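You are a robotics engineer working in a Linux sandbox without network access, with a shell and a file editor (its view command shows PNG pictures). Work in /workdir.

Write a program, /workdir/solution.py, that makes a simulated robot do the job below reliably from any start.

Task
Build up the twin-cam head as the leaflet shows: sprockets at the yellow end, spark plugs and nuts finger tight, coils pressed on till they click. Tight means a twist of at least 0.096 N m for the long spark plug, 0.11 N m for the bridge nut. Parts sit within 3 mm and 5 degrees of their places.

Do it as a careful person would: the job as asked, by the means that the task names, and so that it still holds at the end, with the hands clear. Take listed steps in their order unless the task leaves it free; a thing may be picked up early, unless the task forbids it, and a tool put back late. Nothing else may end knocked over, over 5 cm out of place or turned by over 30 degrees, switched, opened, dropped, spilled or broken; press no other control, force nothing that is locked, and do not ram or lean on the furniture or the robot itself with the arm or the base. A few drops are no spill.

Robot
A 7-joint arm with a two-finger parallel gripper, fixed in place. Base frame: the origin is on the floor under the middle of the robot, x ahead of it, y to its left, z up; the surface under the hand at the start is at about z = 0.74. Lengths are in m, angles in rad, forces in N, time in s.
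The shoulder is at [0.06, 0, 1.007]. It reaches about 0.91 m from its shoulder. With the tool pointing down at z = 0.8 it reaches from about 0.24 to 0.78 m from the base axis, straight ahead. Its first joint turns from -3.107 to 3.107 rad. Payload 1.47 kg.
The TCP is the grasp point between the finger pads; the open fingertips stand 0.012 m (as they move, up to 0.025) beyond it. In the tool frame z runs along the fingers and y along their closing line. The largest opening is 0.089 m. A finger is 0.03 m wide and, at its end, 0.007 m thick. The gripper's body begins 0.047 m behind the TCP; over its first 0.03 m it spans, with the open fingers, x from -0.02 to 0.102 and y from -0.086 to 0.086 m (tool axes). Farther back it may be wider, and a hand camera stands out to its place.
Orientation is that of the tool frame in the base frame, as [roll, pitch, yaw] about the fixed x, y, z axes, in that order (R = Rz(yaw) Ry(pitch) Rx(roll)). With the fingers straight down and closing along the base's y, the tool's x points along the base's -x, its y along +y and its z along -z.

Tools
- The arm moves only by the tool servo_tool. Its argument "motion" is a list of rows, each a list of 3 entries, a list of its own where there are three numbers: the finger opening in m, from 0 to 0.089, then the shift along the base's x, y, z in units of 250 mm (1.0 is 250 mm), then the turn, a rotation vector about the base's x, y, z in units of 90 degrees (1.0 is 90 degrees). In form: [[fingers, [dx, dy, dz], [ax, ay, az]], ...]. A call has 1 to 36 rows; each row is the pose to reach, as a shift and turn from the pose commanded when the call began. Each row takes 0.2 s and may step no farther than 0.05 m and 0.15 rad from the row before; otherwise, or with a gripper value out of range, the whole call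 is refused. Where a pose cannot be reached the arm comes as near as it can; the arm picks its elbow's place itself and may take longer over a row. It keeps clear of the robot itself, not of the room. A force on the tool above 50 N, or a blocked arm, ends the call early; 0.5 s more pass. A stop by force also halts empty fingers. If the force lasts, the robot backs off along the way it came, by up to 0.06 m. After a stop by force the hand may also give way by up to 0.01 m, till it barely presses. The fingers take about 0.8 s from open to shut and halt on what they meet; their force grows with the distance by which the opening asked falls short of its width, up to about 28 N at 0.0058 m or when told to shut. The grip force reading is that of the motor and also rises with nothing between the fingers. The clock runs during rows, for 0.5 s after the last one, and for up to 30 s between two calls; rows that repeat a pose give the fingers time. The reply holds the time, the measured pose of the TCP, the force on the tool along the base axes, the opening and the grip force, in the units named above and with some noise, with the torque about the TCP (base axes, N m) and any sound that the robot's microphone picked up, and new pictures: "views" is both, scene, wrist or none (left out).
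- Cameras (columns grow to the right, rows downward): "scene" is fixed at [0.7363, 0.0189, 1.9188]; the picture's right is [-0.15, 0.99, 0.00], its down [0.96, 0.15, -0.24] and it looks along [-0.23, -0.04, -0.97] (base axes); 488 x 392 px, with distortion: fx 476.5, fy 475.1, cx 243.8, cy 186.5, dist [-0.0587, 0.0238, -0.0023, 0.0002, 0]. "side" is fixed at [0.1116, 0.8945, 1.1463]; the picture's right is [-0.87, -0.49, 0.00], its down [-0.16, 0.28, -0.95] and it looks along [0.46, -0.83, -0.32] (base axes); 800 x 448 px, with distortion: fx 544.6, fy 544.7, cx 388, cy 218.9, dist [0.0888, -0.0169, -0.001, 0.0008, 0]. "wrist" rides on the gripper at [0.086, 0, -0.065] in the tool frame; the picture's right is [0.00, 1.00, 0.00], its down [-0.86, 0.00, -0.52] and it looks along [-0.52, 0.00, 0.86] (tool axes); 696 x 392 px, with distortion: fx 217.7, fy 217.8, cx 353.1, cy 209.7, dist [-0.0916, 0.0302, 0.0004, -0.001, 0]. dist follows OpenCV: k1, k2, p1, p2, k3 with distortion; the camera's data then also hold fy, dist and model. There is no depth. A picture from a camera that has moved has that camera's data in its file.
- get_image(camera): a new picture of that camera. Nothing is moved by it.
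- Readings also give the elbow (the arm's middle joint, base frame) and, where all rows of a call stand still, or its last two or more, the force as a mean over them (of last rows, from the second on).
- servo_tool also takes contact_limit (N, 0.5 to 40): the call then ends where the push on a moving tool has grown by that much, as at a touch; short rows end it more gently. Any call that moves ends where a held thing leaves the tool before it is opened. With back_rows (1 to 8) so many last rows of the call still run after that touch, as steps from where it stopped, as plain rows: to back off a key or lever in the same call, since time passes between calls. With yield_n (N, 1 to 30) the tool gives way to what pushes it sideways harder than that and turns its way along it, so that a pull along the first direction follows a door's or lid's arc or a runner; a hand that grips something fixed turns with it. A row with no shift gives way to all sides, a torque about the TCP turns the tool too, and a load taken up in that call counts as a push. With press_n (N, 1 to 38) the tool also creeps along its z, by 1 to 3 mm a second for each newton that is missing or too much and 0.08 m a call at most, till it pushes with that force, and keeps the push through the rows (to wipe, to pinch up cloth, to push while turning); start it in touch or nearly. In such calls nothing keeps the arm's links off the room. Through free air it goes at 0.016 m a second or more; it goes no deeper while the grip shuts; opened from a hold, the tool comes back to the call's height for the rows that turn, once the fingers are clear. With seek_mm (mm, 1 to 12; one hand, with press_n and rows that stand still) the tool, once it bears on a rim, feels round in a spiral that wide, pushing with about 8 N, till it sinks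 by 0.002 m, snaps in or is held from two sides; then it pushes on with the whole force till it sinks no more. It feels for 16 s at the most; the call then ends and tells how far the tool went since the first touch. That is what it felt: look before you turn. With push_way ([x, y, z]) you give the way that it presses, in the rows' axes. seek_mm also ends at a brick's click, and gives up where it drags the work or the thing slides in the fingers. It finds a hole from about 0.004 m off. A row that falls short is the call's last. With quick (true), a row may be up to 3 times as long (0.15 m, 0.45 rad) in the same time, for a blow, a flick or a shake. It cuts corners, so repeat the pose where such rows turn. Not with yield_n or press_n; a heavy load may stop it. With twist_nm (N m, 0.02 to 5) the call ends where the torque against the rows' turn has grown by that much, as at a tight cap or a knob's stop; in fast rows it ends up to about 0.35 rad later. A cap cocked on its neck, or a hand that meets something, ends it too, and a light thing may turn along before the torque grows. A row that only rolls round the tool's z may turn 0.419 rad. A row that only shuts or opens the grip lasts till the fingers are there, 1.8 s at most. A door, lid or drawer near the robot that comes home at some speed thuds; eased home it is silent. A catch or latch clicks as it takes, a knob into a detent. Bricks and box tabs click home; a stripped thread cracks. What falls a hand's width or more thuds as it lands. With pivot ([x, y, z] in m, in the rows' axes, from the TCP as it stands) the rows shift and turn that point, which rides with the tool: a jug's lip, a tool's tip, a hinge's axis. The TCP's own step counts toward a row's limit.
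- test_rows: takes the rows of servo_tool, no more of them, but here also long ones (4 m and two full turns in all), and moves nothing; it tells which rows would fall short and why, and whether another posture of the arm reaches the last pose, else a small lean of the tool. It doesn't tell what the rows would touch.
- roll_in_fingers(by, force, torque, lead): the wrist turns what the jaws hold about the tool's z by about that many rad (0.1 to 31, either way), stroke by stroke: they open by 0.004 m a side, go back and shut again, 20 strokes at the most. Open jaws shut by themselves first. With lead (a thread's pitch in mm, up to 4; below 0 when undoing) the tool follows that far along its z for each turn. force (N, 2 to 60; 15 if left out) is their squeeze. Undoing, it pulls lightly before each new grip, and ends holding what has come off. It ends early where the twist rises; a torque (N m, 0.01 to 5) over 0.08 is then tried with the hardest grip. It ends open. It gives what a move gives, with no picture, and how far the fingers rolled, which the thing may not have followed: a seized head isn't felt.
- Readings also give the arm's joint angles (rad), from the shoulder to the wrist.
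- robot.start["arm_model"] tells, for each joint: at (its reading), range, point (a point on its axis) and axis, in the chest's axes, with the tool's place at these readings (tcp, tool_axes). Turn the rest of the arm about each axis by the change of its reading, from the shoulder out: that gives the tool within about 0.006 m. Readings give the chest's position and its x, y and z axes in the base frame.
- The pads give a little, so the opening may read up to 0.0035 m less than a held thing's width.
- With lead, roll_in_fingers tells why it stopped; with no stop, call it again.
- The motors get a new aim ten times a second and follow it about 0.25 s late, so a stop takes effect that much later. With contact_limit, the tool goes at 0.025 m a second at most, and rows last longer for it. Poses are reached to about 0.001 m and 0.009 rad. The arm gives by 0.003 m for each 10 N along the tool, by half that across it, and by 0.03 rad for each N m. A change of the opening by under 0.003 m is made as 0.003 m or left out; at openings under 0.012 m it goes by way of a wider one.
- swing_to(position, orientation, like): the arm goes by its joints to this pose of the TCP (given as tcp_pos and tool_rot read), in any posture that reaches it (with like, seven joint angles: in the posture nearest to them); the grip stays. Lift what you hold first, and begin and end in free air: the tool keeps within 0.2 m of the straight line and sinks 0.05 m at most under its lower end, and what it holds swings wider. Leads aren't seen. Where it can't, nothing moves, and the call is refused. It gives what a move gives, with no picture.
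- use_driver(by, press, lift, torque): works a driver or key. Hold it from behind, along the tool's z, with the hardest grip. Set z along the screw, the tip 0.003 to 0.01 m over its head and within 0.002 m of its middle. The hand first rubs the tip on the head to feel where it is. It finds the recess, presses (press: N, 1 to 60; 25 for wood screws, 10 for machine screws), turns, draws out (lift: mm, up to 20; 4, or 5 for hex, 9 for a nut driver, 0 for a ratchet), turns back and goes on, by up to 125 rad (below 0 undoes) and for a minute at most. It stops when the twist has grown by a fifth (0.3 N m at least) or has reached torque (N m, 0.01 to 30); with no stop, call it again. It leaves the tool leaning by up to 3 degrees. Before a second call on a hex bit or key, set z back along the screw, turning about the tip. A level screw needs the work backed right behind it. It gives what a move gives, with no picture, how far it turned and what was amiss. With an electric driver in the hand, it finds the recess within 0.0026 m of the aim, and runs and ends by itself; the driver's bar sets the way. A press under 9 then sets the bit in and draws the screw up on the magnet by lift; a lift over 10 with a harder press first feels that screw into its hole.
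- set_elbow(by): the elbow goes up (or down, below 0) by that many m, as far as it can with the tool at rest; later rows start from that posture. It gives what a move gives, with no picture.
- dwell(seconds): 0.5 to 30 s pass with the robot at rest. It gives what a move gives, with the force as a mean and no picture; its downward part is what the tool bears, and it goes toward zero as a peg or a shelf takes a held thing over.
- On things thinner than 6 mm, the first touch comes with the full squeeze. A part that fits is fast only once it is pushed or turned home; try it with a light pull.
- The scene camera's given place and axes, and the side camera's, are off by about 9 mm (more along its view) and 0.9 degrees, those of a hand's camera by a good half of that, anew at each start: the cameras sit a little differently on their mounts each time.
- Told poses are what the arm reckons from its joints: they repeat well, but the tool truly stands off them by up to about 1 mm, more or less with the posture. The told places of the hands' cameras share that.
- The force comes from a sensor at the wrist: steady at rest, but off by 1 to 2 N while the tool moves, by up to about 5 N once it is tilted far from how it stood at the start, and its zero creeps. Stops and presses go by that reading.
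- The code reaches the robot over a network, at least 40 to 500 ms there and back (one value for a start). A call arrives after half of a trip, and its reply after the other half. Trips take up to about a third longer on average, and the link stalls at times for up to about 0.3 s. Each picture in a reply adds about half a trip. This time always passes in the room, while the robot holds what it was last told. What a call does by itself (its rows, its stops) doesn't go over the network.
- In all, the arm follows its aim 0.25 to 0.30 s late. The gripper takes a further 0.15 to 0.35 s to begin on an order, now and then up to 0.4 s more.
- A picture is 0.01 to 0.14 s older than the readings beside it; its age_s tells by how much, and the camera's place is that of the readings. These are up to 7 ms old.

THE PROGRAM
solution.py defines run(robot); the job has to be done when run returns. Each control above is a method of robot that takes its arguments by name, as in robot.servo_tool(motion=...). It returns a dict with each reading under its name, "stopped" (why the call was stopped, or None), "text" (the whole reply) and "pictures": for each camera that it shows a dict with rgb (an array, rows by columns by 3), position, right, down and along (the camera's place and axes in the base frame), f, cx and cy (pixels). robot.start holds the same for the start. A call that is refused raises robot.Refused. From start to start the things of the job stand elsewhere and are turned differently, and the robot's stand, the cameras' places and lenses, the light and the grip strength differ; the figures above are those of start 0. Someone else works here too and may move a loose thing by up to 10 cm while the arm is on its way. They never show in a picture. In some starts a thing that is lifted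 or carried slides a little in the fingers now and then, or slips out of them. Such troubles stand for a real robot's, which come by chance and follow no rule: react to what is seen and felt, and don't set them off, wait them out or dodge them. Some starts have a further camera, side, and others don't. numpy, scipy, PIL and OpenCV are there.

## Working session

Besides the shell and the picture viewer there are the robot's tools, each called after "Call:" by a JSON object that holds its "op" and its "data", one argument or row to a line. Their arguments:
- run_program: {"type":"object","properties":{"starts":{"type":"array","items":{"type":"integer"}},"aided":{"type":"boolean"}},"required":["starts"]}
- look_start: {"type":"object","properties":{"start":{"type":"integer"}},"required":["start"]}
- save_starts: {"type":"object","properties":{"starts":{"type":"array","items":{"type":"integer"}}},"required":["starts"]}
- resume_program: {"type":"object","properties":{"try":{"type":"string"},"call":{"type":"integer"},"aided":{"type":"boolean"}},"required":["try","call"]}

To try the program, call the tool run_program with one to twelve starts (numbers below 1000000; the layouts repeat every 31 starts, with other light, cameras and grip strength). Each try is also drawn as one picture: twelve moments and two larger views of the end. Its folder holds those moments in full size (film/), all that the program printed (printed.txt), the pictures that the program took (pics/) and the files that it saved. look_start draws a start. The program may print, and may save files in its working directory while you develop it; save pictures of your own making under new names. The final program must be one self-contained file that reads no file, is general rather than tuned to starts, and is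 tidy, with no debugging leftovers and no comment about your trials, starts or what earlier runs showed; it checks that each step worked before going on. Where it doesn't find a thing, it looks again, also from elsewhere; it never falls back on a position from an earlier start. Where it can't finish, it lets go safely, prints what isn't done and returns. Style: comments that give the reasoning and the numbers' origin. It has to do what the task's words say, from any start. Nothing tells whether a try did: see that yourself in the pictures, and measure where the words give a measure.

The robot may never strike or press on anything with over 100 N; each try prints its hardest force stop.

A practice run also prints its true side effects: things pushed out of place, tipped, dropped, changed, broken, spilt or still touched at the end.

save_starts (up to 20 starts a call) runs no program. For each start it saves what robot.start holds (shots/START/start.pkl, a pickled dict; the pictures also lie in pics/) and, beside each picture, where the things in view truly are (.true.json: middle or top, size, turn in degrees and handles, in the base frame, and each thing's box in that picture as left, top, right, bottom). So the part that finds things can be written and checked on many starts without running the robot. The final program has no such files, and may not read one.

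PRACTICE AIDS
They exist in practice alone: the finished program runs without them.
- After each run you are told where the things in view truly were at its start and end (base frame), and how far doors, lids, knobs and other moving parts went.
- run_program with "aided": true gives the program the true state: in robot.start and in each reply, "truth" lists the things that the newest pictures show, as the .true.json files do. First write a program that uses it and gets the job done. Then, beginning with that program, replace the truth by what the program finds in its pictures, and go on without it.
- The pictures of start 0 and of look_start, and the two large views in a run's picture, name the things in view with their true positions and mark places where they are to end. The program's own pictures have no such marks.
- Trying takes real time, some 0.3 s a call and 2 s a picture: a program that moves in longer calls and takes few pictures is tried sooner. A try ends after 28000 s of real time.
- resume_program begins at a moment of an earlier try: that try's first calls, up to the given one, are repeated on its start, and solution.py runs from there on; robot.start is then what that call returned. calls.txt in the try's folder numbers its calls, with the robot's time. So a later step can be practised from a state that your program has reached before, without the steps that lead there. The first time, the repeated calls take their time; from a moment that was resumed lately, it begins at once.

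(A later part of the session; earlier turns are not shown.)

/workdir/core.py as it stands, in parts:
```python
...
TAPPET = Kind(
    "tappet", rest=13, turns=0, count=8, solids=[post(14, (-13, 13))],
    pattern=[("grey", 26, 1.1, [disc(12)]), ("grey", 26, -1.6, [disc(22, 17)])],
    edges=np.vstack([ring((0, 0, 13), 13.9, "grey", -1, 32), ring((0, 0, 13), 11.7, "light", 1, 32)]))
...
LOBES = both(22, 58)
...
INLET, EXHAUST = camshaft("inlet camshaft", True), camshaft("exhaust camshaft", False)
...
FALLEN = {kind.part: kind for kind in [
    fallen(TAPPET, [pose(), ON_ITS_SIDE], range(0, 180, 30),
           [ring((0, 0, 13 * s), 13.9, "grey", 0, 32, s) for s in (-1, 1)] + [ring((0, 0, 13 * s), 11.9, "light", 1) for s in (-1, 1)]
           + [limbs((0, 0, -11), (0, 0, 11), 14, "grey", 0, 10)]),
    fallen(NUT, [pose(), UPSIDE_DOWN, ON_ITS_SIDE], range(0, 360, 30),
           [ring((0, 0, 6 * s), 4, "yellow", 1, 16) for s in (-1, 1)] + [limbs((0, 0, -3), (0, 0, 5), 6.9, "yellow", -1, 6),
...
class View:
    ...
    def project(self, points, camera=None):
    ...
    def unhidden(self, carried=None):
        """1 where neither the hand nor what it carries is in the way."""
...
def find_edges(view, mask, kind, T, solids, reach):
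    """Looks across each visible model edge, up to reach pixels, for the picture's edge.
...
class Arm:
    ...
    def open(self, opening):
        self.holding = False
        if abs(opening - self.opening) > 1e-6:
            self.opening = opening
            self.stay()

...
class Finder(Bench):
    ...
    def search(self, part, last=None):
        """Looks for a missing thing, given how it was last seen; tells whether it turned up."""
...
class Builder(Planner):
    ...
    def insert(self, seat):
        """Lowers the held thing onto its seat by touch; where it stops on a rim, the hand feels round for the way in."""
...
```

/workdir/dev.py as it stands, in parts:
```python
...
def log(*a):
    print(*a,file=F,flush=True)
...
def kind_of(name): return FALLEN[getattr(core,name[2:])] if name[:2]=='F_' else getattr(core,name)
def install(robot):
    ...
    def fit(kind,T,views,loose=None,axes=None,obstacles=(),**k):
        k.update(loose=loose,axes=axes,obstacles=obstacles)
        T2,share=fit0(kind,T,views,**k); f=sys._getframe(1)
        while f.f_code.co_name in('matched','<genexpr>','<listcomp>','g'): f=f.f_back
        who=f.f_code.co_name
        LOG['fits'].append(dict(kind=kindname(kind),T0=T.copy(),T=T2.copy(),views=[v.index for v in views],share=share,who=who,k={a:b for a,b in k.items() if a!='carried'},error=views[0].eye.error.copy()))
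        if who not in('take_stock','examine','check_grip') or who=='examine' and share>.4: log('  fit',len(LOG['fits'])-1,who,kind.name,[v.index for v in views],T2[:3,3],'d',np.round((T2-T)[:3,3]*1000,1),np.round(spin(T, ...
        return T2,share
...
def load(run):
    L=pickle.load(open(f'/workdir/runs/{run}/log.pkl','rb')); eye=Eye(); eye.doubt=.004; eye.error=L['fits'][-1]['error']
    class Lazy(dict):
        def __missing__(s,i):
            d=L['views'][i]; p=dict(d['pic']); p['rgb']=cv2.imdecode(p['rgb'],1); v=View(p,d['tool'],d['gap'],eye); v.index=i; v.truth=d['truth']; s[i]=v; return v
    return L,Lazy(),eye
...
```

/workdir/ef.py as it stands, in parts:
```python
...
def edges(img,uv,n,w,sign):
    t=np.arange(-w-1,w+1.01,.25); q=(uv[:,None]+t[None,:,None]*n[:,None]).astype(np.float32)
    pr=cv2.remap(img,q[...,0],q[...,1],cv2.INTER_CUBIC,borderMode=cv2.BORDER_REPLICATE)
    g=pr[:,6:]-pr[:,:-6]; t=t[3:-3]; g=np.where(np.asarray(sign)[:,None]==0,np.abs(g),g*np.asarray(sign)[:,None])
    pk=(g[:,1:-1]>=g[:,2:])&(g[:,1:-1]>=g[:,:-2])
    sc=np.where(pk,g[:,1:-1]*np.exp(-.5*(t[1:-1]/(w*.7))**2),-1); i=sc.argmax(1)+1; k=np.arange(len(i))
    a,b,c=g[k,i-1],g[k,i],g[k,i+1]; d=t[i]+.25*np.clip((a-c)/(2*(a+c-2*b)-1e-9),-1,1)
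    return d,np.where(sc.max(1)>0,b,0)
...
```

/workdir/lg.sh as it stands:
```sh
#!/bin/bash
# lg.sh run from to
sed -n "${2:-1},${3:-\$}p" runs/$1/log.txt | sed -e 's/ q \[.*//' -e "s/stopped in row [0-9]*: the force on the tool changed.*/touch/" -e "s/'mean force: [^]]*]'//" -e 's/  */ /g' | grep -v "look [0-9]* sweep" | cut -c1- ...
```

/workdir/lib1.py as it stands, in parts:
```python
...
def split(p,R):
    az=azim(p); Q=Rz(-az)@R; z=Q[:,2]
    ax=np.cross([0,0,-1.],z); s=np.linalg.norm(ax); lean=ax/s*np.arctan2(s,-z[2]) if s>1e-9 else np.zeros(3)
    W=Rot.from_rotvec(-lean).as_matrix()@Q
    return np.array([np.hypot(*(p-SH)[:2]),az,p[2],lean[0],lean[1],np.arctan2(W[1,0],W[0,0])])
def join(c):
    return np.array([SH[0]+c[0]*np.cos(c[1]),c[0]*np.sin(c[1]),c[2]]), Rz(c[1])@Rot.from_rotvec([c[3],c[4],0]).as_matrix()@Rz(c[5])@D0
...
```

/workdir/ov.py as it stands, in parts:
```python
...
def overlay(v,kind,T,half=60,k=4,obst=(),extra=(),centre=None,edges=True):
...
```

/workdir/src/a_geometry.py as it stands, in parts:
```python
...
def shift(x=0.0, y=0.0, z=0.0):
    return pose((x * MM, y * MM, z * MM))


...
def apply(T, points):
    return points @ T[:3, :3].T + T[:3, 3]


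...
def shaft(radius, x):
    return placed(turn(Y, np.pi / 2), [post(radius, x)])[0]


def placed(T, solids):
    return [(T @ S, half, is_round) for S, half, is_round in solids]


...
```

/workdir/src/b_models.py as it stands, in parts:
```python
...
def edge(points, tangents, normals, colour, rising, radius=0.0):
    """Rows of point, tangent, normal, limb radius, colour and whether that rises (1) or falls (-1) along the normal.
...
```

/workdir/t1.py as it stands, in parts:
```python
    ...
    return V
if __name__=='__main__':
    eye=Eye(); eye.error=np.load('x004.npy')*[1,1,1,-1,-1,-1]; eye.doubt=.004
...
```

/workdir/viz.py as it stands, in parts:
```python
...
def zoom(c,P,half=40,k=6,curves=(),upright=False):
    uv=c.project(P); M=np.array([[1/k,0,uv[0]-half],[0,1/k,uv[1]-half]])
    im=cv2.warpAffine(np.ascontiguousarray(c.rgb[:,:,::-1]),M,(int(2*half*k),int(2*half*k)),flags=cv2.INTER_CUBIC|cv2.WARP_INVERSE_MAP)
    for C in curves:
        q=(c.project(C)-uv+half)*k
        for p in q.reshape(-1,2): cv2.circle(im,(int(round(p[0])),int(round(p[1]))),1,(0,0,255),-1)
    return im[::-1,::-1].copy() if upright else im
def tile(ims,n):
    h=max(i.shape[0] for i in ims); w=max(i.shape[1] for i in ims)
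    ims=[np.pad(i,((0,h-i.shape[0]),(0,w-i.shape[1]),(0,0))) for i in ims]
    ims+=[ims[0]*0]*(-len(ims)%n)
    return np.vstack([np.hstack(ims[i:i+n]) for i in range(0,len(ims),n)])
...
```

```bash
cd /workdir && for s in 0 2 5 8; do echo == $s; grep -E "TROUBLE|CHANGED|REFUSED|out of reach|>> search|50 N|above" runs/021_start$s/log.txt | cut -c1-210 | uniq | head -12; grep " real" runs/021_start$s/log.txt | awk '{s+=$2} END {print "real",s}'; done; n=$(grep -n "TROUBLE" runs/021_start8/log.txt | head -1 | cut -d: -f1); ./lg.sh 021_start8 $((n-12)) $((n+36))
```

```text
== 0
   grip [43] kept 0.24 best 0.88 gap 0.0276 CHANGED [1.  0.8 4.7] [-0.7  1.2  0. ]
   grip [86] kept 0.63 best 0.86 gap 0.0276 CHANGED [1.9 1.1 3.7] [ 4.1 -7.1 -0. ]
real 2198
== 2
  stop feel 330 [0.4754, 0.0723, 0.8467] F [-0.8, 0.4, 0.3] g 0.0275 stopped in row 6: the force on the tool passed its limit at 50 N (the readings are from after the stop); the commanded pose is now the measur
   insert  [0.4754 0.0722 0.8467] gap 0.0344 F [0.1, -0.2, -0.1] T [0.04, 0.0, 0.0]  ['mean force: [-0.04, -0.08, -0.05]', 'stops so far: 1, the hardest at 50 N']
   shut  [0.6915 0.0823 0.782 ] gap 0.0275 F [0.2, -0.1, 0.2] T [0.02, 0.03, 0.0]  ['mean force: [0.12, -0.09, 0.11]', 'stops so far: 1, the hardest at 50 N']
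  stop feel 385 [0.5659, 0.0725, 0.8629] F [-0.7, -0.1, -0.2] g 0.0275 stopped in row 3: the force on the tool changed by as much as was asked; the commanded pose now lies on the row's line, as far along as the
  stop stay 388 [0.5644, 0.0719, 0.8476] F [-0.2, -0.3, 0.9] g 0.0275 stopped in row 2: it sank and bears again, or is held from two sides; the commanded pose is now the measured one ['mean force: [-1.75, -0.21
   stay {'press_n': 8, 'seek_mm': 4, 'push_way': [0, 0, -1]} [0.5644 0.0719 0.8476] gap 0.0275 F [-0.2, -0.3, 0.9] T [0.03, 0.02, 0.01]  ['mean force: [-1.75, -0.21, 4.25]', 'the tool went since the first touch
  stop feel 389 [0.5646, 0.0719, 0.8476] F [-0.1, -0.2, 0.6] g 0.0275 stopped in row 2: the force on the tool changed by as much as was asked; the commanded pose now lies on the row's line, as far along as the 
   insert  [0.5646 0.0719 0.8476] gap 0.0344 F [0.1, -0.1, 0.3] T [0.02, 0.01, 0.01]  ['mean force: [0.0, -0.19, 0.27]', 'stops so far: 1, the hardest at 50 N']
   shut  [0.6842 0.2886 0.7806] gap 0.0281 F [-0.1, 0.0, 0.2] T [-0.01, -0.01, 0.0]  ['mean force: [-0.01, 0.08, 0.11]', 'stops so far: 1, the hardest at 50 N']
  stop feel 436 [0.4757, 0.0281, 0.8469] F [-0.1, -0.1, 0.6] g 0.0275 stopped in row 6: the force on the tool changed by as much as was asked; the commanded pose now lies on the row's line, as far along as the 
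   insert  [0.4758 0.0277 0.847 ] gap 0.034 F [-0.2, -2.2, 0.4] T [0.0, -0.02, 0.02]  ['mean force: [-0.18, -1.54, 0.35]', 'stops so far: 1, the hardest at 50 N']
   shut  [0.5411 0.5011 0.7807] gap 0.0275 F [0.0, -0.1, 0.2] T [0.01, -0.02, 0.01]  ['mean force: [-0.07, -0.15, 0.12]', 'stops so far: 1, the hardest at 50 N']
real 2331
== 5
   grip [49] kept 0.56 best 0.93 gap 0.0271 CHANGED [0.8 0.3 4.2] [-0.8  1.4  0. ]
   grip [61] kept 0.65 best 0.88 gap 0.0277 CHANGED [1.5 1.1 2.4] [-1.  1. -0.]
!! TROUBLE take it slipped out of the fingers 870
>> search inlet camshaft F_INLET [ 0.5099 -0.3458  0.8138] z[ 0. -0.  1.] x[-0.01 -1.   -0.  ] 871
   grip [187] kept 0.26 best 0.66 gap 0.0221 CHANGED [-0.5 -1.1  3.1] [ 3.6 -0.6  0. ]
real 2487
== 8
!! TROUBLE insert it slipped out of the fingers 436
>> search tappet F_TAPPET [ 0.5143 -0.0227  0.8513] z[0.01 0.   1.  ] x[ 0.87 -0.49 -0.01] 438
!! TROUBLE bring there is no way to take the tappet 490
!! TROUBLE bring there is no way to take the tappet 517
!! TROUBLE bring there is no way to take the tappet 544
!! TROUBLE bring there is no way to take the tappet 571
!! TROUBLE bring there is no way to take the tappet 598
!! TROUBLE bring there is no way to take the tappet 625
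!! TROUBLE bring there is no way to take the tappet 652
!! TROUBLE bring there is no way to take the tappet 680
!! TROUBLE bring there is no way to take the tappet 707
!! TROUBLE bring there is no way to take the tappet 734
real 639
 real 43
>> fill 4 tappet 405
 look 40 locate 414 [0.3661 0.1144 0.834 ]
 fit 147 locate tappet [40] [0.4043 0.1286 0.7543] d [-0.3 0. -0. ] [0. 0. 0.] share 0.95
>> take TAPPET [0.4043 0.1286 0.7543] z[0. 0. 1.] x[1. 0. 0.] hand[ 0. -0. -1.] twist -10 mounts True 414
 look 41 take 420 [0.4045 0.1293 0.8422]
 fit 148 take tappet [41] [0.4047 0.1293 0.7543] d [0.4 0.6 0. ] [0. 0. 0.] share 0.95
 fit 149 take tappet [40, 41] [0.4044 0.1288 0.7539] d [ 0.1 0.2 -0.4] [0. 0. 0.] share 0.91
 shut [0.4044 0.1285 0.7822] gap 0.0277 F [0.3, -0.1, 0.1] T [0.0, 0.03, -0.01] []
 look 42 take 430 [0.4044 0.1295 0.7964]
 grip [42] kept 0.76 best 0.76 gap 0.0277 
 stop move 436 [0.5146, -0.0226, 0.8793] F [0.1, 0.0, 0.0] g 0.0 stopped in row 11: the held thing left the tool; the commanded pose is now the measured one ['heard: thud']
!! TROUBLE insert it slipped out of the fingers 436
>> free_hand 436
>> search tappet F_TAPPET [ 0.5143 -0.0227 0.8513] z[0.01 0. 1. ] x[ 0.87 -0.49 -0.01] 438
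 look 43 search 448 [ 0.4735 -0.0206 0.9373]
>> examine F_TAPPET [ 0.5143 -0.0227 0.8373] z[0.01 0. 1. ] x[ 0.87 -0.49 -0.01] 448
 look 44 examine 450 [ 0.5005 -0.0065 0.9032]
 look 45 examine 455 [ 0.4823 -0.0344 0.8979]
 look 46 examine 465 [ 0.4985 -0.0165 0.9051]
 fit 161 examine tappet [43, 44, 45, 46] [ 0.511 -0.0246 0.8334] d [-3.3 -1.9 -1.8] [1.5 6.2 2.4] share 0.44
 fit 166 examine tappet [43, 44, 45, 46] [ 0.525 -0.0225 0.8113] d [-0.2 -0.5 -9.1] [ 4.2 -0.5 -5.6] share 0.64
 fit 167 flattened tappet [43, 44, 45, 46] [ 0.5249 -0.0231 0.811 ] d [-0.1 -0.7 -0.4] [ 0. 0. -0.] share 0.62
 found F_TAPPET [ 0.5249 -0.0231 0.811 ] z[-0. 0. -1.] x[-0.1 -1. 0. ]
 look 47 locate 470 [ 0.4847 -0.0203 0.9355]
>> examine F_TAPPET [ 0.5249 -0.0231 0.811 ] z[-0. 0. -1.] x[-0.1 -1. 0. ] 470
 look 48 examine 474 [0.5263 0.0016 0.9119]
 look 49 examine 479 [ 0.4684 -0.0374 0.8965]
 look 50 examine 490 [ 0.4962 -0.0107 0.8735]
 fit 168 examine tappet [47, 48, 49, 50] [ 0.5251 -0.0227 0.8347] d [0.2 0.5 0.2] [-0.1 1.5 -0.5] share 0.41
 fit 175 examine tappet [47, 48, 49, 50] [ 0.5248 -0.0229 0.8099] d [-0. 0.3 -1.1] [ 0. -0. -0.] share 0.53
 fit 176 examine tappet [47, 48, 49, 50] [ 0.5248 -0.0226 0.8102] d [ -0.3 -0.7 -10.2] [ 2.2 -1.4 -0.8] share 0.58
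 fit 177 flattened tappet [47, 48, 49, 50] [ 0.5246 -0.0231 0.8103] d [-0.2 -0.5 0.1] [ 0. 0. -0.] share 0.58
 found F_TAPPET [ 0.5246 -0.0231 0.8103] z[-0. 0. -1.] x[-0.01 -1. 0. ]
!! TROUBLE bring there is no way to take the tappet 490
>> free_hand 490
 look 51 locate 498 [ 0.4845 -0.0212 0.9348]
>> examine F_TAPPET [ 0.5246 -0.0231 0.8103] z[-0. 0. -1.] x[-0.01 -1. 0. ] 498
 look 52 examine 501 [0.5264 0.002 0.9108]
 look 53 examine 506 [ 0.4677 -0.0372 0.8964]
 look 54 examine 517 [ 0.4961 -0.0108 0.8723]
 fit 185 examine tappet [51, 52, 53, 54] [ 0.5245 -0.0229 0.8101] d [-0.1 0.2 -0.3] [ 0. -0. 0.] share 0.6
 fit 186 examine tappet [51, 52, 53, 54] [ 0.5247 -0.0226 0.8101] d [ -0.5 -0.6 -10.4] [ 1.2 -1.4 0.8] share 0.6
 fit 187 flattened tappet [51, 52, 53, 54] [ 0.5245 -0.0229 0.8101] d [ 0. -0.1 0. ] [0. 0. 0.] share 0.62
 found F_TAPPET [ 0.5245 -0.0229 0.8101] z[ 0. -0. -1.] x[-0.01 -1. 0. ]
!! TROUBLE bring there is no way to take the tappet 517
>> free_hand 517
 look 55 locate 525 [ 0.4846 -0.0212 0.9352]
>> examine F_TAPPET [ 0.5245 -0.0229 0.8101] z[ 0. -0. -1.] x[-0.01 -1. 0. ] 525
```

```bash
cd /workdir && cat > /tmp/a.py <<'E'
import sys; sys.path.insert(0,'/workdir')
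from dev import *; import viz
L,V,eye=load('021_start8')
print([ (x['centre'],x['yaw'],x['tilt']) for x in V[43].truth if 'tappet' in x['name']])
P=np.array([.525,-.0225,.82])
cv2.imwrite('v/a.png',viz.tile([viz.zoom(V[i],P,half=60,k=3.3) for i in (43,44,45,46)],4))
E
python3 /tmp/a.py; ./lg.sh 021_start2 | grep -n "limit at 50" | head -1; n=$(grep -n "limit at 50" runs/021_start2/log.txt | head -1 | cut -d: -f1); ./lg.sh 021_start2 $((n-6)) $((n+1))
```

```text
[([0.332, 0.285, 0.753], 82.0, 0), ([0.799, 0.259, 0.753], -15.0, 0), ([0.682, 0.493, 0.753], -171.0, 0), ([0.443, 0.434, 0.753], -88.0, 0), ([0.439, 0.383, 0.753], 35.0, 0), ([0.525, 0.022, 0.819], -78.0, 0), ([0.615, 0.022, 0.819], 160.0, 0), ([0.436, -0.127, 0.753], -102.0, 0)]
99: stop feel 330 [0.4754, 0.0723, 0.8467] F [-0.8, 0.4, 0.3] g 0.0275 stopped in row 6: the force on the tool passed its limit at 50 N (the readings are from after the stop); the commanded pose is now t
 fit 96 take tappet [28, 29] [0.4248 0.2494 0.753 ] d [ 0.2 0. -0.4] [0. 0. 0.] share 0.92
 shut [0.4247 0.2492 0.7805] gap 0.0275 F [0.3, 0.0, 0.2] T [0.01, 0.02, 0.0] []
 look 30 take 321 [0.4242 0.249 0.7951]
 grip [30] kept 0.64 best 0.76 gap 0.0275 
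 look 31 carry 327 [0.4754 0.0721 0.8712]
 grip [31] kept 0.82 best 0.8 gap 0.0275 
 stop feel 330 [0.4754, 0.0723, 0.8467] F [-0.8, 0.4, 0.3] g 0.0275 stopped in row 6: the force on the tool passed its limit at 50 N (the readings are from after the stop); the commanded pose is now t
 insert [0.4754 0.0722 0.8467] gap 0.0344 F [0.1, -0.2, -0.1] T [0.04, 0.0, 0.0] [, 'stops so far: 1, the hardest at 50 N']
```

View /workdir/v/a.png

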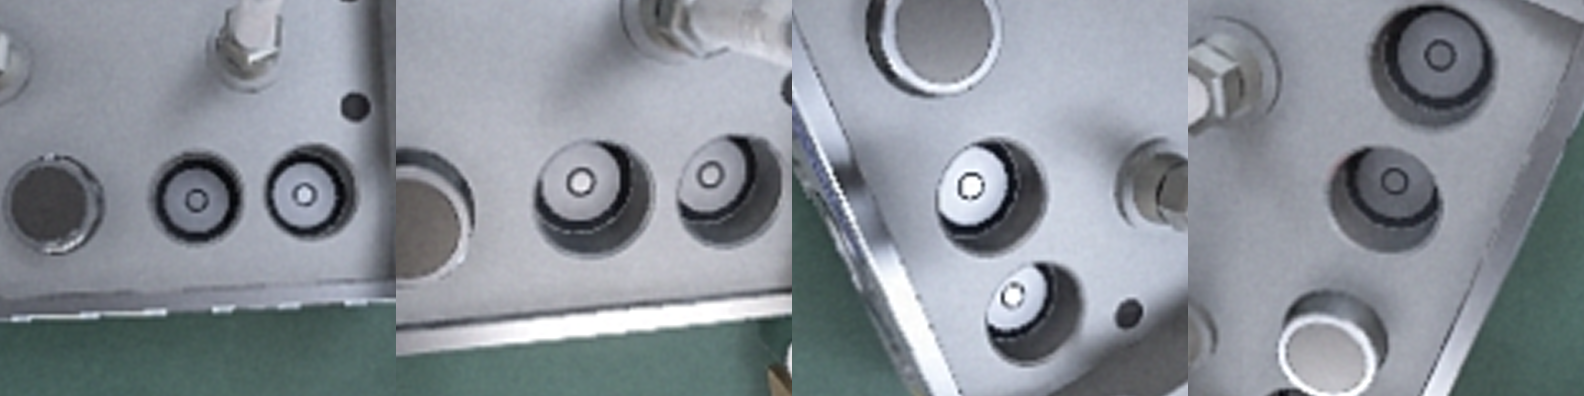

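```bash
cd /workdir && cat > /tmp/a.py <<'E'
import sys; sys.path.insert(0,'/workdir')
from dev import *; import viz; from ov import overlay
L,V,eye=load('021_start8')
for k in range(159,167): f=L['fits'][k]; print(k,f['who'],np.round(f['T'][:3,3],4),np.round(f['T'][:3,2],2),round(f['share'],2))
f=L['fits'][161]
cv2.imwrite('v/a.png',viz.tile([overlay(V[i],FALLEN[TAPPET],f['T'],half=45,k=4.4,obst=f['k']['obstacles']) for i in (43,44,45,46)],4))
import glob,os
for run in sorted(os.listdir('runs')):
    if not os.path.exists(f'runs/{run}/log.txt'): continue
    ls=open(f'runs/{run}/log.txt').read().split('\n'); best=0
    for l in ls:
        if l.startswith('>> examine'): best=0
        if l.startswith('  fit') and ' examine ' in l: best=max(best,float(l.split()[-1]))
        if l.startswith('   found') and run!='021_start8': print(run,best,' '.join(l.split()[1:])[:70],l[-8:] if 'seat' in l else '')
E
python3 /tmp/a.py | cut -c1-150
```

```text
159 examine [ 0.512  -0.0237  0.8387] [ 0.14 -0.    0.99] 0.25
160 examine [ 0.5148 -0.0243  0.8365] [ 0.85 -0.5   0.16] 0.29
161 examine [ 0.511  -0.0246  0.8334] [ 0.99  0.05 -0.11] 0.44
162 examine [ 0.5147 -0.0284  0.8341] [ 0.73  0.57 -0.38] 0.26
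163 examine [ 0.5152 -0.0232  0.8397] [0.36 0.93 0.1 ] 0.27
164 examine [ 0.5117 -0.0229  0.8371] [-0.02  1.   -0.01] 0.34
165 examine [ 0.5156 -0.0251  0.8408] [-0.49  0.85 -0.18] 0.3
166 examine [ 0.525  -0.0225  0.8113] [-0.01 -0.07  1.  ] 0.64
018_start1 0.91 F_TAPPET [0.4753 0.0225 0.8186] z[-0. 0. 1.] x[ 0.09 -1. 0. ] seat 2 ] seat 2
018_start1 0.9 F_TAPPET [ 0.4754 -0.0216 0.8185] z[ 0. -0. 1.] x[ 0.95 -0.32 0. ] sea ] seat 4
018_start1 0.71 F_TAPPET [0.3881 0.3637 0.7533] z[ 0. -0. 1.] x[ 0.97 0.25 -0. ] 
018_start1 0.71 F_TAPPET [0.388 0.3642 0.753 ] z[0. 0. 1.] x[ 1. 0.03 -0. ] 
018_start1 0.73 F_EXHAUST [ 0.5091 -0.4981 0.7633] z[ 0.11 -0.05 0.99] x[-0.99 0.05 0. 
018_start1 0.87 F_BRIDGE [0.433 0.2704 0.752 ] z[-0. -0. 1.] x[-0.58 0.81 -0. ] 
018_start1 0.89 F_COIL [ 0.3198 -0.391 0.7546] z[-0.53 -0.85 0.05] x[ 0.84 -0.52 0.17] 
018_start1 0.87 F_COIL [ 0.3198 -0.3912 0.7546] z[-0.53 -0.85 0.05] x[ 0.84 -0.51 0.17 
018_start1 0.83 F_COIL [ 0.403 -0.4696 0.7548] z[-0.99 0.16 0.06] x[-0.14 -0.97 0.17] 
021_start0 0.65 F_TAPPET [0.5109 0.2594 0.7531] z[-0. -0. 1.] x[ 0.99 -0.13 -0. ] 
021_start0 0.69 F_TAPPET [0.5098 0.2592 0.753 ] z[ 0. -0. 1.] x[1. 0.08 0. ] 
021_start0 0.63 F_TAPPET [0.5123 0.2618 0.7531] z[ 0. -0. 1.] x[ 0.99 0.1 -0. ] 
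021_start0 0.88 F_COIL [ 0.4886 -0.4739 0.7535] z[-0.74 -0.67 0.05] x[0.04 0.03 1. ] 
021_start2 0.74 F_TAPPET [0.4648 0.3269 0.7525] z[0. 0. 1.] x[0.79 0.62 0. ] 
021_start2 0.72 F_TAPPET [0.4647 0.327 0.7527] z[ 0. -0. 1.] x[ 0.97 0.22 -0. ] 
021_start2 0.78 F_TAPPET [0.4738 0.3363 0.7526] z[ 0. -0. 1.] x[ 1. -0.04 -0. ] 
021_start2 0.75 F_TAPPET [0.4642 0.3273 0.7525] z[0. 0. 1.] x[ 0.99 -0.11 -0. ] 
021_start2 0.89 F_COIL [ 0.385 -0.4434 0.7531] z[-0.81 -0.59 0.05] x[ 0.59 -0.79 0.17] 
021_start5 0.81 F_TAPPET [ 0.5545 -0.1604 0.7529] z[0. 0. 1.] x[0.05 1. 0. ] 
021_start5 0.69 F_TAPPET [0.3658 0.4214 0.7528] z[ 0. -0. 1.] x[ 0.87 0.5 -0. ] 
021_start5 0.71 F_INLET [ 0.5094 -0.3458 0.7892] z[0.33 0.06 0.94] x[-0.01 -1. 0.07] 
021_start5 0.72 F_INLET [ 0.5095 -0.3462 0.7889] z[0.35 0.05 0.94] x[-0.01 -1. 0.06] 
021_start5 0.65 F_EXHAUST [ 0.7141 -0.2517 0.7625] z[ 0.18 -0.04 0.98] x[-0.4 0.91 0.1 
021_start5 0.89 F_COIL [ 0.4007 -0.4703 0.7542] z[0.16 0.99 0.05] x[-0.97 0.15 0.17] 
021_start5 0.87 F_COIL [ 0.3592 -0.4616 0.7545] z[0.2 0.98 0.05] x[-0.97 0.19 0.17] 
```

View /workdir/v/a.png

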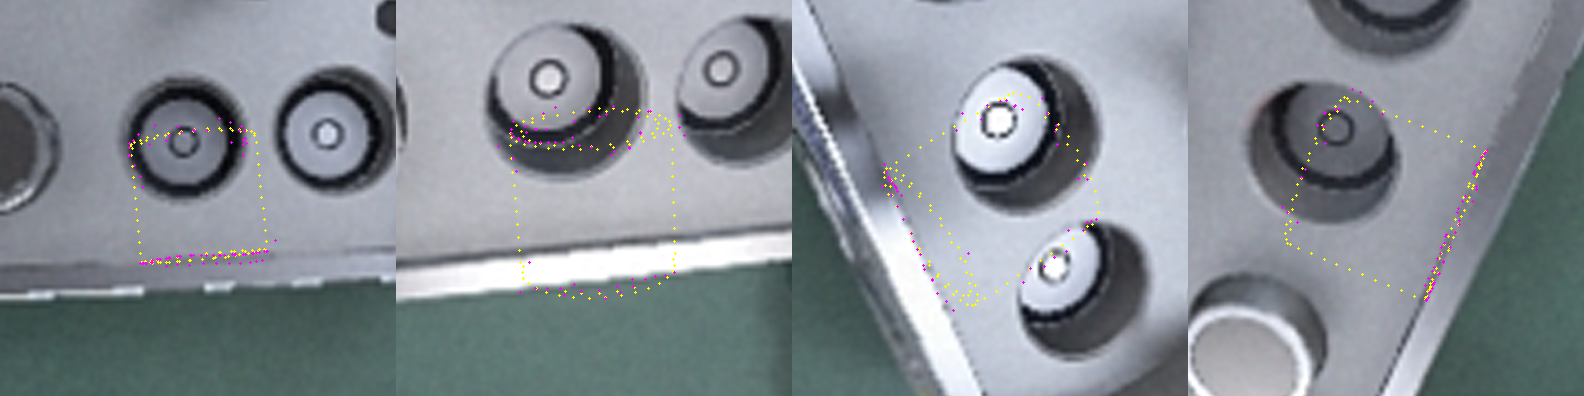

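```bash
cd /workdir && cat > fin.py <<'E'
"""end state + troubles of runs"""
import sys,pickle,re,numpy as np
for run in sys.argv[1:]:
    L=pickle.load(open(f'/workdir/runs/{run}/log.pkl','rb')); t=L['views'][-1]['truth']
    txt=open(f'/workdir/runs/{run}/log.txt').read()
    print('==',run,'views',len(L['views']),'real',sum(map(int,re.findall(r' real (\d+)',txt))))
    if t: print('  tilts',[(x['name'][:6],x['tilt']) for x in t if x['tilt'] or 'shaft' in x['name']])
    print('  rolled',[float(x) for x in re.findall(r'   screw .*?\] ([\d.]+) \[',txt)])
    seen=[]
    for l in txt.split('\n'):
        if re.search('TROUBLE|CHANGED|REFUSED|out of reach|>> search|limit at|Traceback|crack',l):
            l=re.sub(' +',' ',l)[:150]
            if l[:40] not in seen[-1:]: print('  ',l)
            seen.append(l[:40])
E
python3 fin.py 018_start1 021_start0 021_start2 021_start5 | grep -E "==|tilts|rolled"; grep -A3 "found F_INLET" runs/021_start5/log.txt | grep -E ">> take" | cut -c1-200;  grep -E "stop screw" runs/021_start5/log.txt | cut -c1-420 | tail -3
```

```text
== 018_start1 views 205 real 2931
  tilts [('inlet ', 0), ('exhaus', 0)]
  rolled [25.05, 25.0, 37.57, 37.62, 41.68, 42.35]
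== 021_start0 views 178 real 2198
  tilts [('inlet ', 0), ('exhaus', 0)]
  rolled [25.0, 25.02, 38.07, 37.6, 37.11, 37.53]
== 021_start2 views 185 real 2331
  tilts [('inlet ', 0), ('exhaus', 0)]
  rolled [24.6, 25.02, 38.07, 37.62, 37.43, 37.5]
== 021_start5 views 195 real 2487
  tilts [('inlet ', 22), ('exhaus', 0)]
  rolled [25.03, 24.98, 37.95, 37.58, 38.33, 38.54]
>> take F_INLET [ 0.5095 -0.3462  0.7889] z[0.35 0.05 0.94] x[-0.01 -1.    0.06] hand[-0.   -0.06 -1.  ] twist 53 mounts True 924
```

```bash
cd /workdir && n=$(grep -n "TROUBLE" runs/021_start5/log.txt | head -1 | cut -d: -f1); ./lg.sh 021_start5 $((n-12)) $((n+42)) | grep -v "look [0-9]* exa"; cat > /tmp/a.py <<'E'
import sys; sys.path.insert(0,'/workdir')
from dev import *; import viz
L,V,eye=load('021_start5')
last=None
for i,d in enumerate(L['views']):
    x=[(x['centre'],x['yaw'],x['tilt']) for x in d['truth'] or [] if 'inlet' in x['name']]
    if x and x!=last: print(i,d['who'],x); last=x
E
python3 /tmp/a.py
```

```text
 real 137
>> fill 10 inlet camshaft 833
 look 90 locate 841 [ 0.4787 -0.3201 0.9034]
 look 91 locate 844 [ 0.533 -0.3214 0.8977]
 look 92 locate 848 [ 0.4681 -0.3051 0.8871]
 fit 325 locate inlet camshaft [90, 91, 92] [ 0.5104 -0.345 0.7836] d [-0.1 -0.4 -0.2] [-0.2 0. -0.1] share 0.89
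>> take INLET [ 0.5104 -0.345 0.7836] z[ 0. -0. 1.] x[-0.01 -1. -0. ] hand[ 0. 0. -1.] twist 53 mounts True 848
 look 93 take 858 [ 0.5097 -0.3456 0.861 ]
 fit 326 take inlet camshaft [93] [ 0.5105 -0.3446 0.7837] d [0.1 0.4 0.1] [-0.8 0. 0. ] share 0.85
 fit 327 take inlet camshaft [90, 91, 92, 93] [ 0.5104 -0.3449 0.7837] d [0. 0.1 0.1] [-0.1 0. 0. ] share 0.86
 shut [ 0.5101 -0.345 0.8 ] gap 0.0185 F [0.7, -0.8, 0.0] T [-0.02, 0.0, 0.1] []
 stop move 870 [0.51, -0.3458, 0.8308] F [0.4, 0.3, -0.5] g 0.0 stopped in row 3: the held thing left the tool; the commanded pose is now the measured one []
!! TROUBLE take it slipped out of the fingers 870
>> free_hand 870
>> search inlet camshaft F_INLET [ 0.5099 -0.3458 0.8138] z[ 0. -0. 1.] x[-0.01 -1. -0. ] 871
 look 94 <lambda> 877 [ 0.4778 -0.3212 0.9701]
 look 95 search 880 [ 0.4771 -0.322 0.8882]
>> examine INLET [ 0.5086 -0.3469 0.7886] z[0. 0. 1.] x[-0.02 -1. 0. ] 880
 fit 328 examine inlet camshaft [95, 96, 97, 98] [ 0.5094 -0.3458 0.7892] d [ 0.8 4.6 -10.4] [-3.7 19. -1.4] share 0.71
 fit 330 examine inlet camshaft [95, 96, 97, 98] [ 0.5093 -0.3462 0.7891] d [ 0.7 4.2 -10.4] [-2.8 28.8 -1.4] share 0.67
 fit 331 examine inlet camshaft [95, 96, 97, 98] [ 0.5096 -0.3463 0.7941] d [ 1. 4. -11.9] [ -7.8 -11.4 0.4] share 0.44
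 fit 332 examine inlet camshaft [95, 96, 97, 98] [ 0.5093 -0.3461 0.7891] d [ 0.7 4.2 -10.4] [-3.4 -3.3 -0.5] share 0.67
 fit 334 examine inlet camshaft [95, 96, 97, 98] [ 0.5088 -0.346 0.7899] d [ 0.1 4.3 -9.7] [-2.1 14.3 0. ] share 0.57
 fit 336 examine inlet camshaft [95, 96, 97, 98] [ 0.508 -0.3458 0.7913] d [-0.6 4.6 -8.2] [-1.5 33.8 0.7] share 0.48
 fit 338 examine inlet camshaft [95, 96, 97, 98] [ 0.5094 -0.3459 0.7891] d [ 0.7 4.5 -10.5] [ -3.2 -16.8 -0.1] share 0.62
 fit 340 examine inlet camshaft [95, 96, 97, 98] [ 0.5093 -0.346 0.7891] d [ 0.7 4.4 -10.5] [-3.2 5.6 -0.6] share 0.61
 fit 342 examine inlet camshaft [95, 96, 97, 98] [ 0.5094 -0.3459 0.7892] d [ 0.8 4.5 -10.4] [ -4. -23.7 0.1] share 0.69
 fit 344 examine inlet camshaft [95, 96, 97, 98] [ 0.5094 -0.3458 0.7891] d [0.3 1. 0.6] [-3.5 18.8 -0.4] share 0.7
 found F_INLET [ 0.5094 -0.3458 0.7892] z[0.33 0.06 0.94] x[-0.01 -1. 0.07]
 look 99 locate 909 [ 0.4773 -0.3204 0.909 ]
>> examine F_INLET [ 0.5094 -0.3458 0.7892] z[0.33 0.06 0.94] x[-0.01 -1. 0.07] 909
 fit 346 examine inlet camshaft [99, 100, 101, 102] [ 0.5095 -0.3461 0.789 ] d [ 0.6 2.7 -10.6] [-3.3 19.4 -0.4] share 0.71
 fit 347 examine inlet camshaft [99, 100, 101, 102] [ 0.5095 -0.3461 0.789 ] d [ 0.6 2.7 -10.6] [-3.3 19.1 -0.4] share 0.71
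 fit 348 examine inlet camshaft [99, 100, 101, 102] [ 0.5094 -0.3463 0.7889] d [ 0.5 2.5 -10.6] [-2.5 27. -0.4] share 0.67
 fit 349 examine inlet camshaft [99, 100, 101, 102] [ 0.5095 -0.3461 0.7888] d [ 0.6 2.7 -10.7] [ -4. -22.4 1. ] share 0.7
 fit 350 examine inlet camshaft [99, 100, 101, 102] [ 0.5095 -0.3462 0.7893] d [ 0.6 2.7 -10.2] [-4.1 -3.6 0.7] share 0.64
 fit 351 examine inlet camshaft [99, 100, 101, 102] [ 0.5094 -0.3461 0.7891] d [ 0.5 2.7 -10.5] [-3.2 8. 0.3] share 0.63
 fit 352 examine inlet camshaft [99, 100, 101, 102] [ 0.5091 -0.3463 0.7893] d [ 0.2 2.5 -10.2] [-2.7 15.5 0.5] share 0.59
 fit 353 examine inlet camshaft [99, 100, 101, 102] [ 0.5094 -0.3462 0.789 ] d [ 0.5 2.6 -10.6] [ -3.5 -16.4 0.9] share 0.63
 fit 354 examine inlet camshaft [99, 100, 101, 102] [ 0.5085 -0.3459 0.7906] d [-0.4 2.9 -9. ] [-1.6 25.5 1.5] share 0.51
 fit 355 examine inlet camshaft [99, 100, 101, 102] [ 0.5082 -0.3459 0.7909] d [-0.7 2.9 -8.7] [-1.8 33.7 1.4] share 0.51
 fit 356 examine inlet camshaft [99, 100, 101, 102] [ 0.5095 -0.3461 0.7891] d [ 0.5 2.7 -10.5] [ -3.5 -16.5 0.9] share 0.63
 fit 357 examine inlet camshaft [99, 100, 101, 102] [ 0.5089 -0.3462 0.7896] d [ 0. 2.6 -10. ] [-2.5 15.2 0.8] share 0.59
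 fit 358 examine inlet camshaft [99, 100, 101, 102] [ 0.5095 -0.3461 0.7891] d [ 0.5 2.7 -10.5] [-3.3 8. 0.2] share 0.64
 fit 359 examine inlet camshaft [99, 100, 101, 102] [ 0.5094 -0.3461 0.7892] d [ 0.5 2.7 -10.4] [-3.9 -3.4 0.7] share 0.64
 fit 360 examine inlet camshaft [99, 100, 101, 102] [ 0.5096 -0.3461 0.7889] d [ 0.6 2.7 -10.7] [ -3.9 -23. 1. ] share 0.71
 fit 361 examine inlet camshaft [99, 100, 101, 102] [ 0.5094 -0.3463 0.789 ] d [ 0.5 2.5 -10.6] [-2.5 27.4 -0.4] share 0.67
 fit 362 examine inlet camshaft [99, 100, 101, 102] [ 0.5096 -0.346 0.789 ] d [0.6 1.3 0.4] [-3.4 19.5 -0.4] share 0.72
 fit 364 examine inlet camshaft [99, 100, 101, 102] [ 0.5095 -0.3462 0.7889] d [ 0.1 -0.3 -0.2] [ 0.2 1.2 -0.1] share 0.71
0 sweep [([0.511, -0.363, 0.783], -90.0, 0)]
94 <lambda> [([0.51, -0.364, 0.79], -91.0, 6)]
104 take [([0.51, -0.365, 0.816], -91.0, 1)]
105 carry [([0.475, -0.018, 0.871], -88.0, 20)]
106 look_over [([0.475, -0.018, 0.847], -90.0, 22)]
```

```bash
cd /workdir && cat > /tmp/a.py <<'E'
import sys; sys.path.insert(0,'/workdir')
from dev import *; import viz
L,V,eye=load('021_start5')
ims=[cv2.resize(V[i].rgb[:,150:560,::-1],None,fx=2,fy=2,interpolation=cv2.INTER_CUBIC) for i in (104,105)]
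P=np.array([.5095,-.42,.79])
cv2.imwrite('v/a.png',np.vstack([np.hstack(ims),cv2.resize(viz.tile([viz.zoom(V[i],P,half=68,k=4) for i in (100,101,102)],3),(1640,546))]))
E
python3 /tmp/a.py
```

```text
(no output)
```

View /workdir/v/a.png

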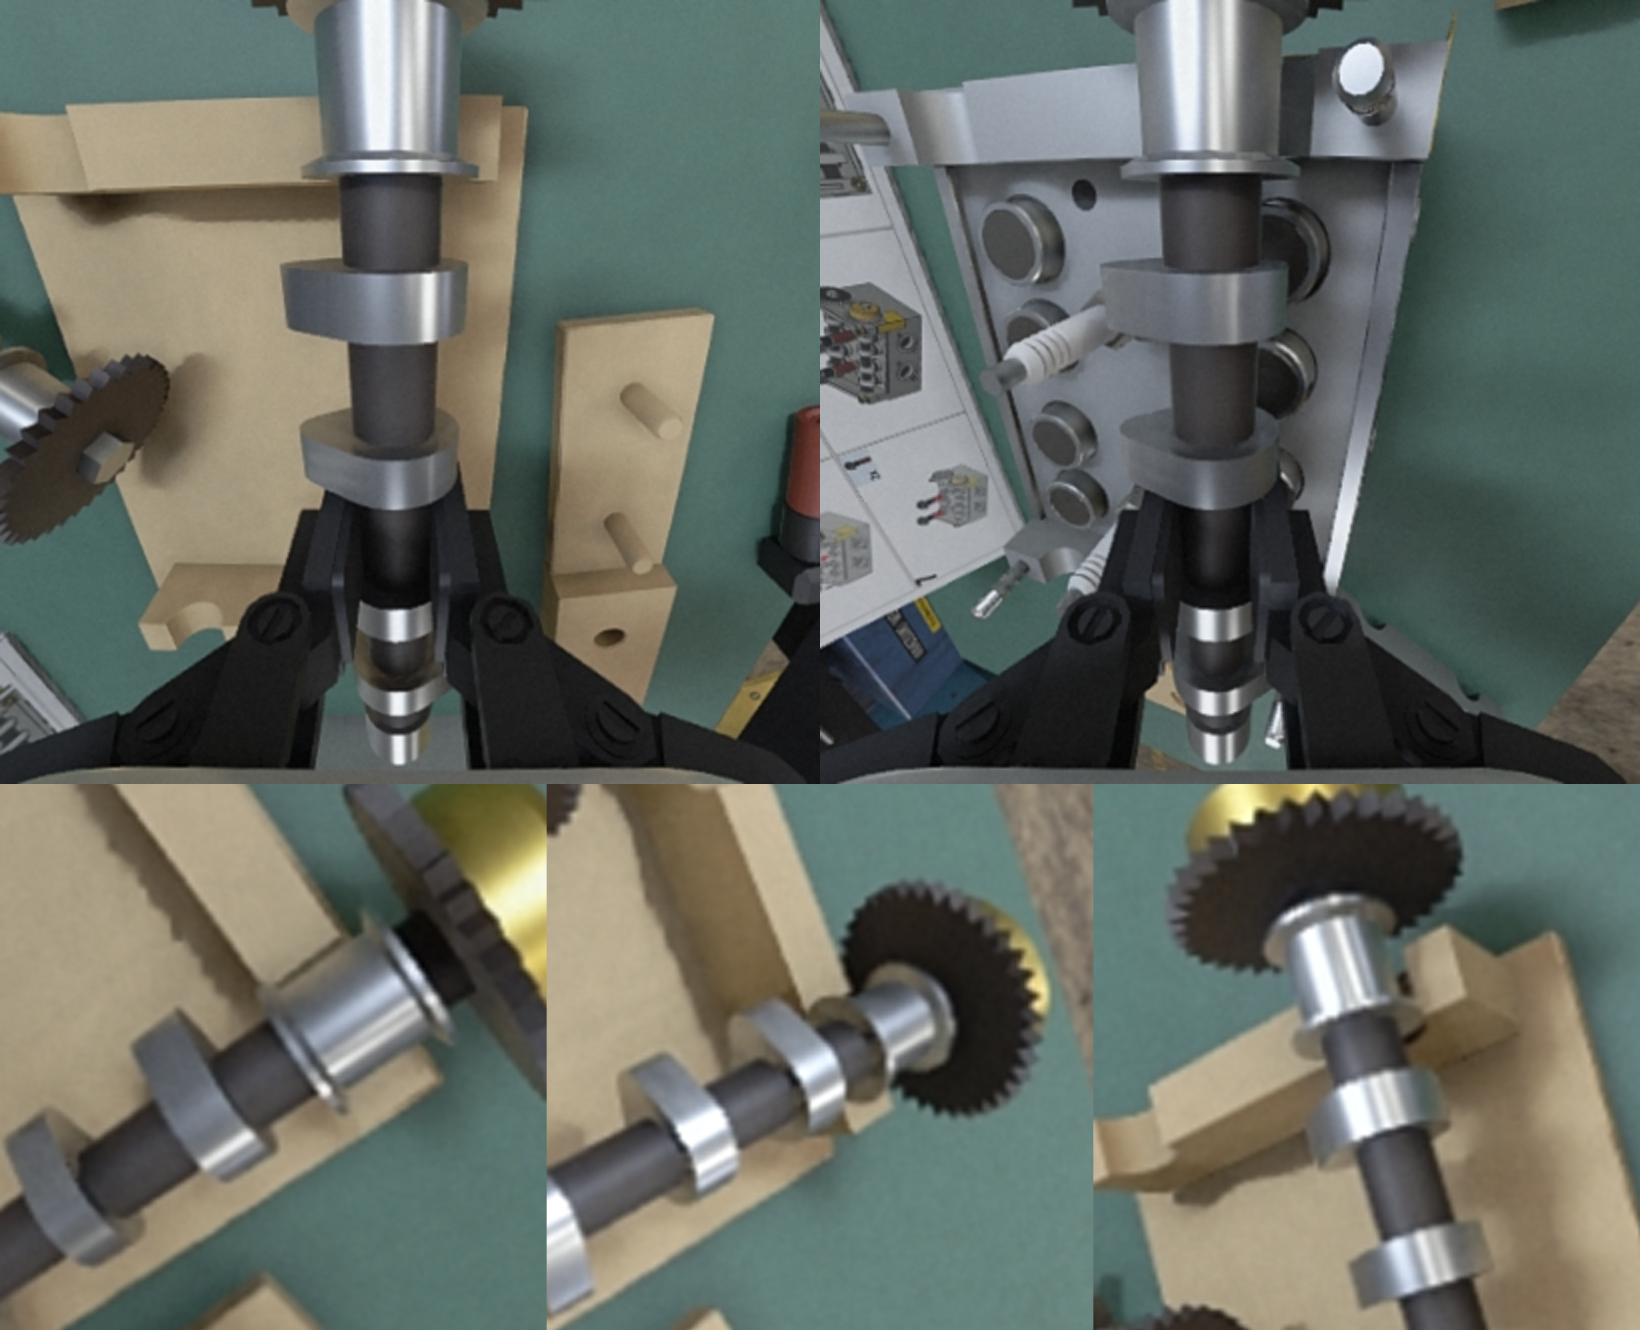

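```bash
cd /workdir && cat > /tmp/cam.py <<'E'
import sys; sys.path.insert(0,'/workdir')
from dev import *; import viz; from ov import overlay
def lobe_edges(d,rn,rb,hw,n=36):
    out=[]
    a=np.arccos((rb-rn)/d)   # flank normal angle from nose
    pts=[];nor=[]
    for t in np.linspace(-a,a,5): pts.append((d+rn*np.cos(t),rn*np.sin(t))); nor.append((np.cos(t),np.sin(t)))
    for s in(-1,1):
        n_=np.array([np.cos(a),s*np.sin(a)])
        for u in np.linspace(0,1,7)[1:-1]: pts.append(n_*rb*(1-u)+u*(n_*rn+(d,0))); nor.append(n_)
    for t in np.linspace(a,2*np.pi-a,12): pts.append((rb*np.cos(t),rb*np.sin(t))); nor.append((np.cos(t),np.sin(t)))
    pts=np.array(pts);nor=np.array(nor)
    for x in LOBES:
        for s in(-1,1):
            P=np.c_[np.full(len(pts),x+s*hw),pts*(np.sign(x),1)]; N=np.c_[np.zeros(len(pts)),nor*(np.sign(x),1)]
            out.append(edge(P,np.cross(X,N),N+s*X,'light',0))
    return np.vstack(out)
def data():
    D=[]
    for run in ('018_start1','021_start0','021_start2','021_start5'):
        L,V,eye=load(run)
        for k,f in enumerate(L['fits']):
            if f['kind'] in('INLET','EXHAUST') and f['who']=='locate' and abs(f['T'][2,0])<.02: D.append((run,'locate',kind_of(f['kind']),f['T'],[V[i] for i in f['views']],f['k']['obstacles']))
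        done=set()
        for k,f in enumerate(L['fits']):
            if f['kind'] in('F_INLET','F_EXHAUST') and f['who']=='check_grip' and f['views'][0] not in done:
                done.add(f['views'][0]); D.append((run,f'held{f["views"][0]}',kind_of(f['kind']).part,f['T'],[V[i] for i in f['views']],()))
    return D
if __name__=='__main__':
    D=data()
    ims=[]
    for run,w,kind,T,vs,ob in D:
        if run=='021_start0' and (w=='locate' and kind is INLET or w[:4]=='held' and len(ims)<4):
            T,_=fit(kind,T,vs,loose=(2,2,2,0,2,2),start=3)
            k=replace(kind,edges=lobe_edges(14.5,7.5,15,7))
            for v in vs: ims.append(overlay(v,k,T,half=40*(1+(w!='locate')*.6),k=5/(1+(w!='locate')*.6),centre=apply(T,np.array([.04,0,0]))))
    cv2.imwrite('v/a.png',viz.tile(ims,4))
    print([(d[0],d[1]) for d in D])
E
python3 /tmp/cam.py
```

```text
[('018_start1', 'locate'), ('018_start1', 'held88'), ('018_start1', 'held101'), ('021_start0', 'locate'), ('021_start0', 'locate'), ('021_start0', 'held101'), ('021_start0', 'held102'), ('021_start0', 'held109'), ('021_start0', 'held110'), ('021_start2', 'locate'), ('021_start2', 'locate'), ('021_start2', 'held108'), ('021_start2', 'held109'), ('021_start2', 'held116'), ('021_start2', 'held117'), ('021_start5', 'locate'), ('021_start5', 'held104'), ('021_start5', 'held105'), ('021_start5', 'held112'), ('021_start5', 'held119'), ('021_start5', 'held120')]
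```

View /workdir/v/a.png

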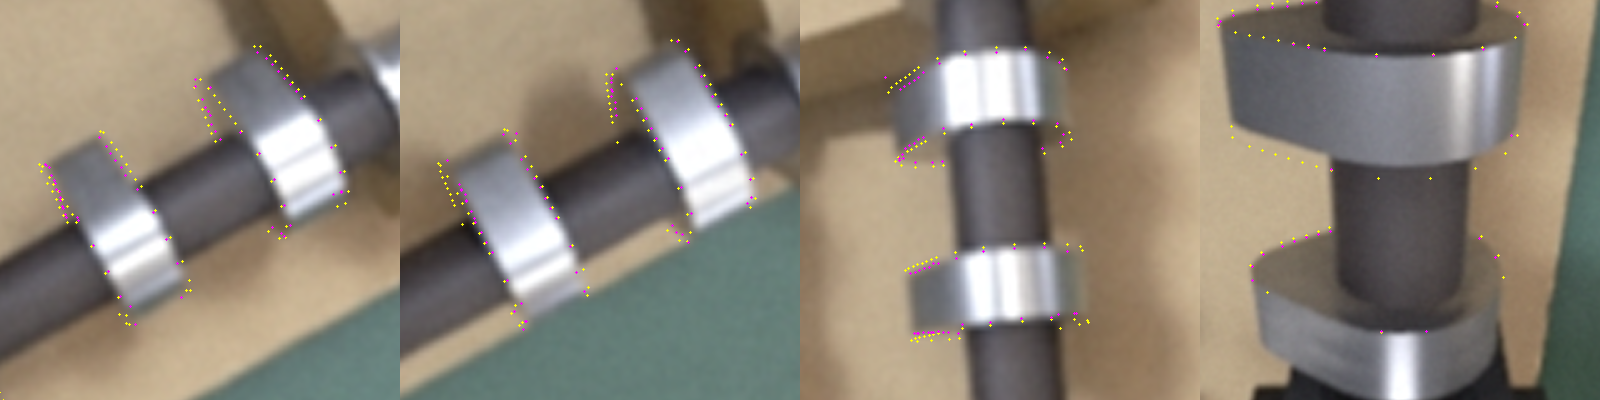

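```bash
cd /workdir && cat > /tmp/a.py <<'E'
import sys; sys.path.insert(0,'/tmp')
from cam import *
D=[d for d in data()]
Ts=[d[3] for d in D]
D=[(r,w,k,T,vs,ob,[v.unhidden() for v in vs]) for r,w,k,T,vs,ob in D]
sol=[shaft(9.2,(-105,112)),shaft(35.5,(112,118))]
def kind_for(p):
    d,rn,rb,hw=p
    solids=sol+[placed(shift(x,y*np.sign(x)),[shaft(r,(-hw,hw))])[0] for x in LOBES for y,r in((0,rb),(d,rn),(d/2,(rb+rn)/2))]
    return replace(INLET,edges=lobe_edges(*p),solids=solids)
p=np.array([14.5,7.5,15,6.4])
for it in range(4):
    k=kind_for(p); finds=[]
    for n,(r,w,_,T,vs,ob,ms) in enumerate(D):
        Ts[n],sh=fit(k,Ts[n],vs,loose=(2,1,1,0,1,1),start=2.5)
        for v,m in zip(vs,ms):
            own,uv,ac,c=find_edges(v,m,k,Ts[n],placed(Ts[n],k.solids),2)
            idx=[np.argmin(norm(k.edges[:,:3]-o,axis=1)) for o in own]
            finds.append((n,v,idx,uv,ac))
    def res(q):
        E=lobe_edges(*q[:4])[:,:3]; E[:,0]+=np.sign(E[:,0])*np.where(abs(E[:,0])>.04,q[5],q[4])*MM
        return np.concatenate([np.sum((v.project(apply(Ts[n],E[idx]))-uv)*ac,1) for n,v,idx,uv,ac in finds if len(idx)])
    r=least_squares(res,np.r_[p,0,0],loss='cauchy',f_scale=.5); p=r.x[:4]; print(r.x,len(r.fun),np.mean(abs(r.fun)<1))
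E
time python3 /tmp/a.py
```

```text
[15.5609  6.4959 14.9125  6.1768  0.0265  0.1616] 2942 0.9092454112848403
[15.6312  6.3945 14.8985  6.1168  0.005   0.0428] 3015 0.9071310116086235
[15.6331  6.3451 14.8823  6.1001  0.0047  0.0236] 3020 0.9096026490066225
[15.6248  6.3131 14.8666  6.0953  0.0112  0.0155] 3028 0.9101717305151915
real	0m7.487s
user	0m7.950s
sys	0m0.284s
```

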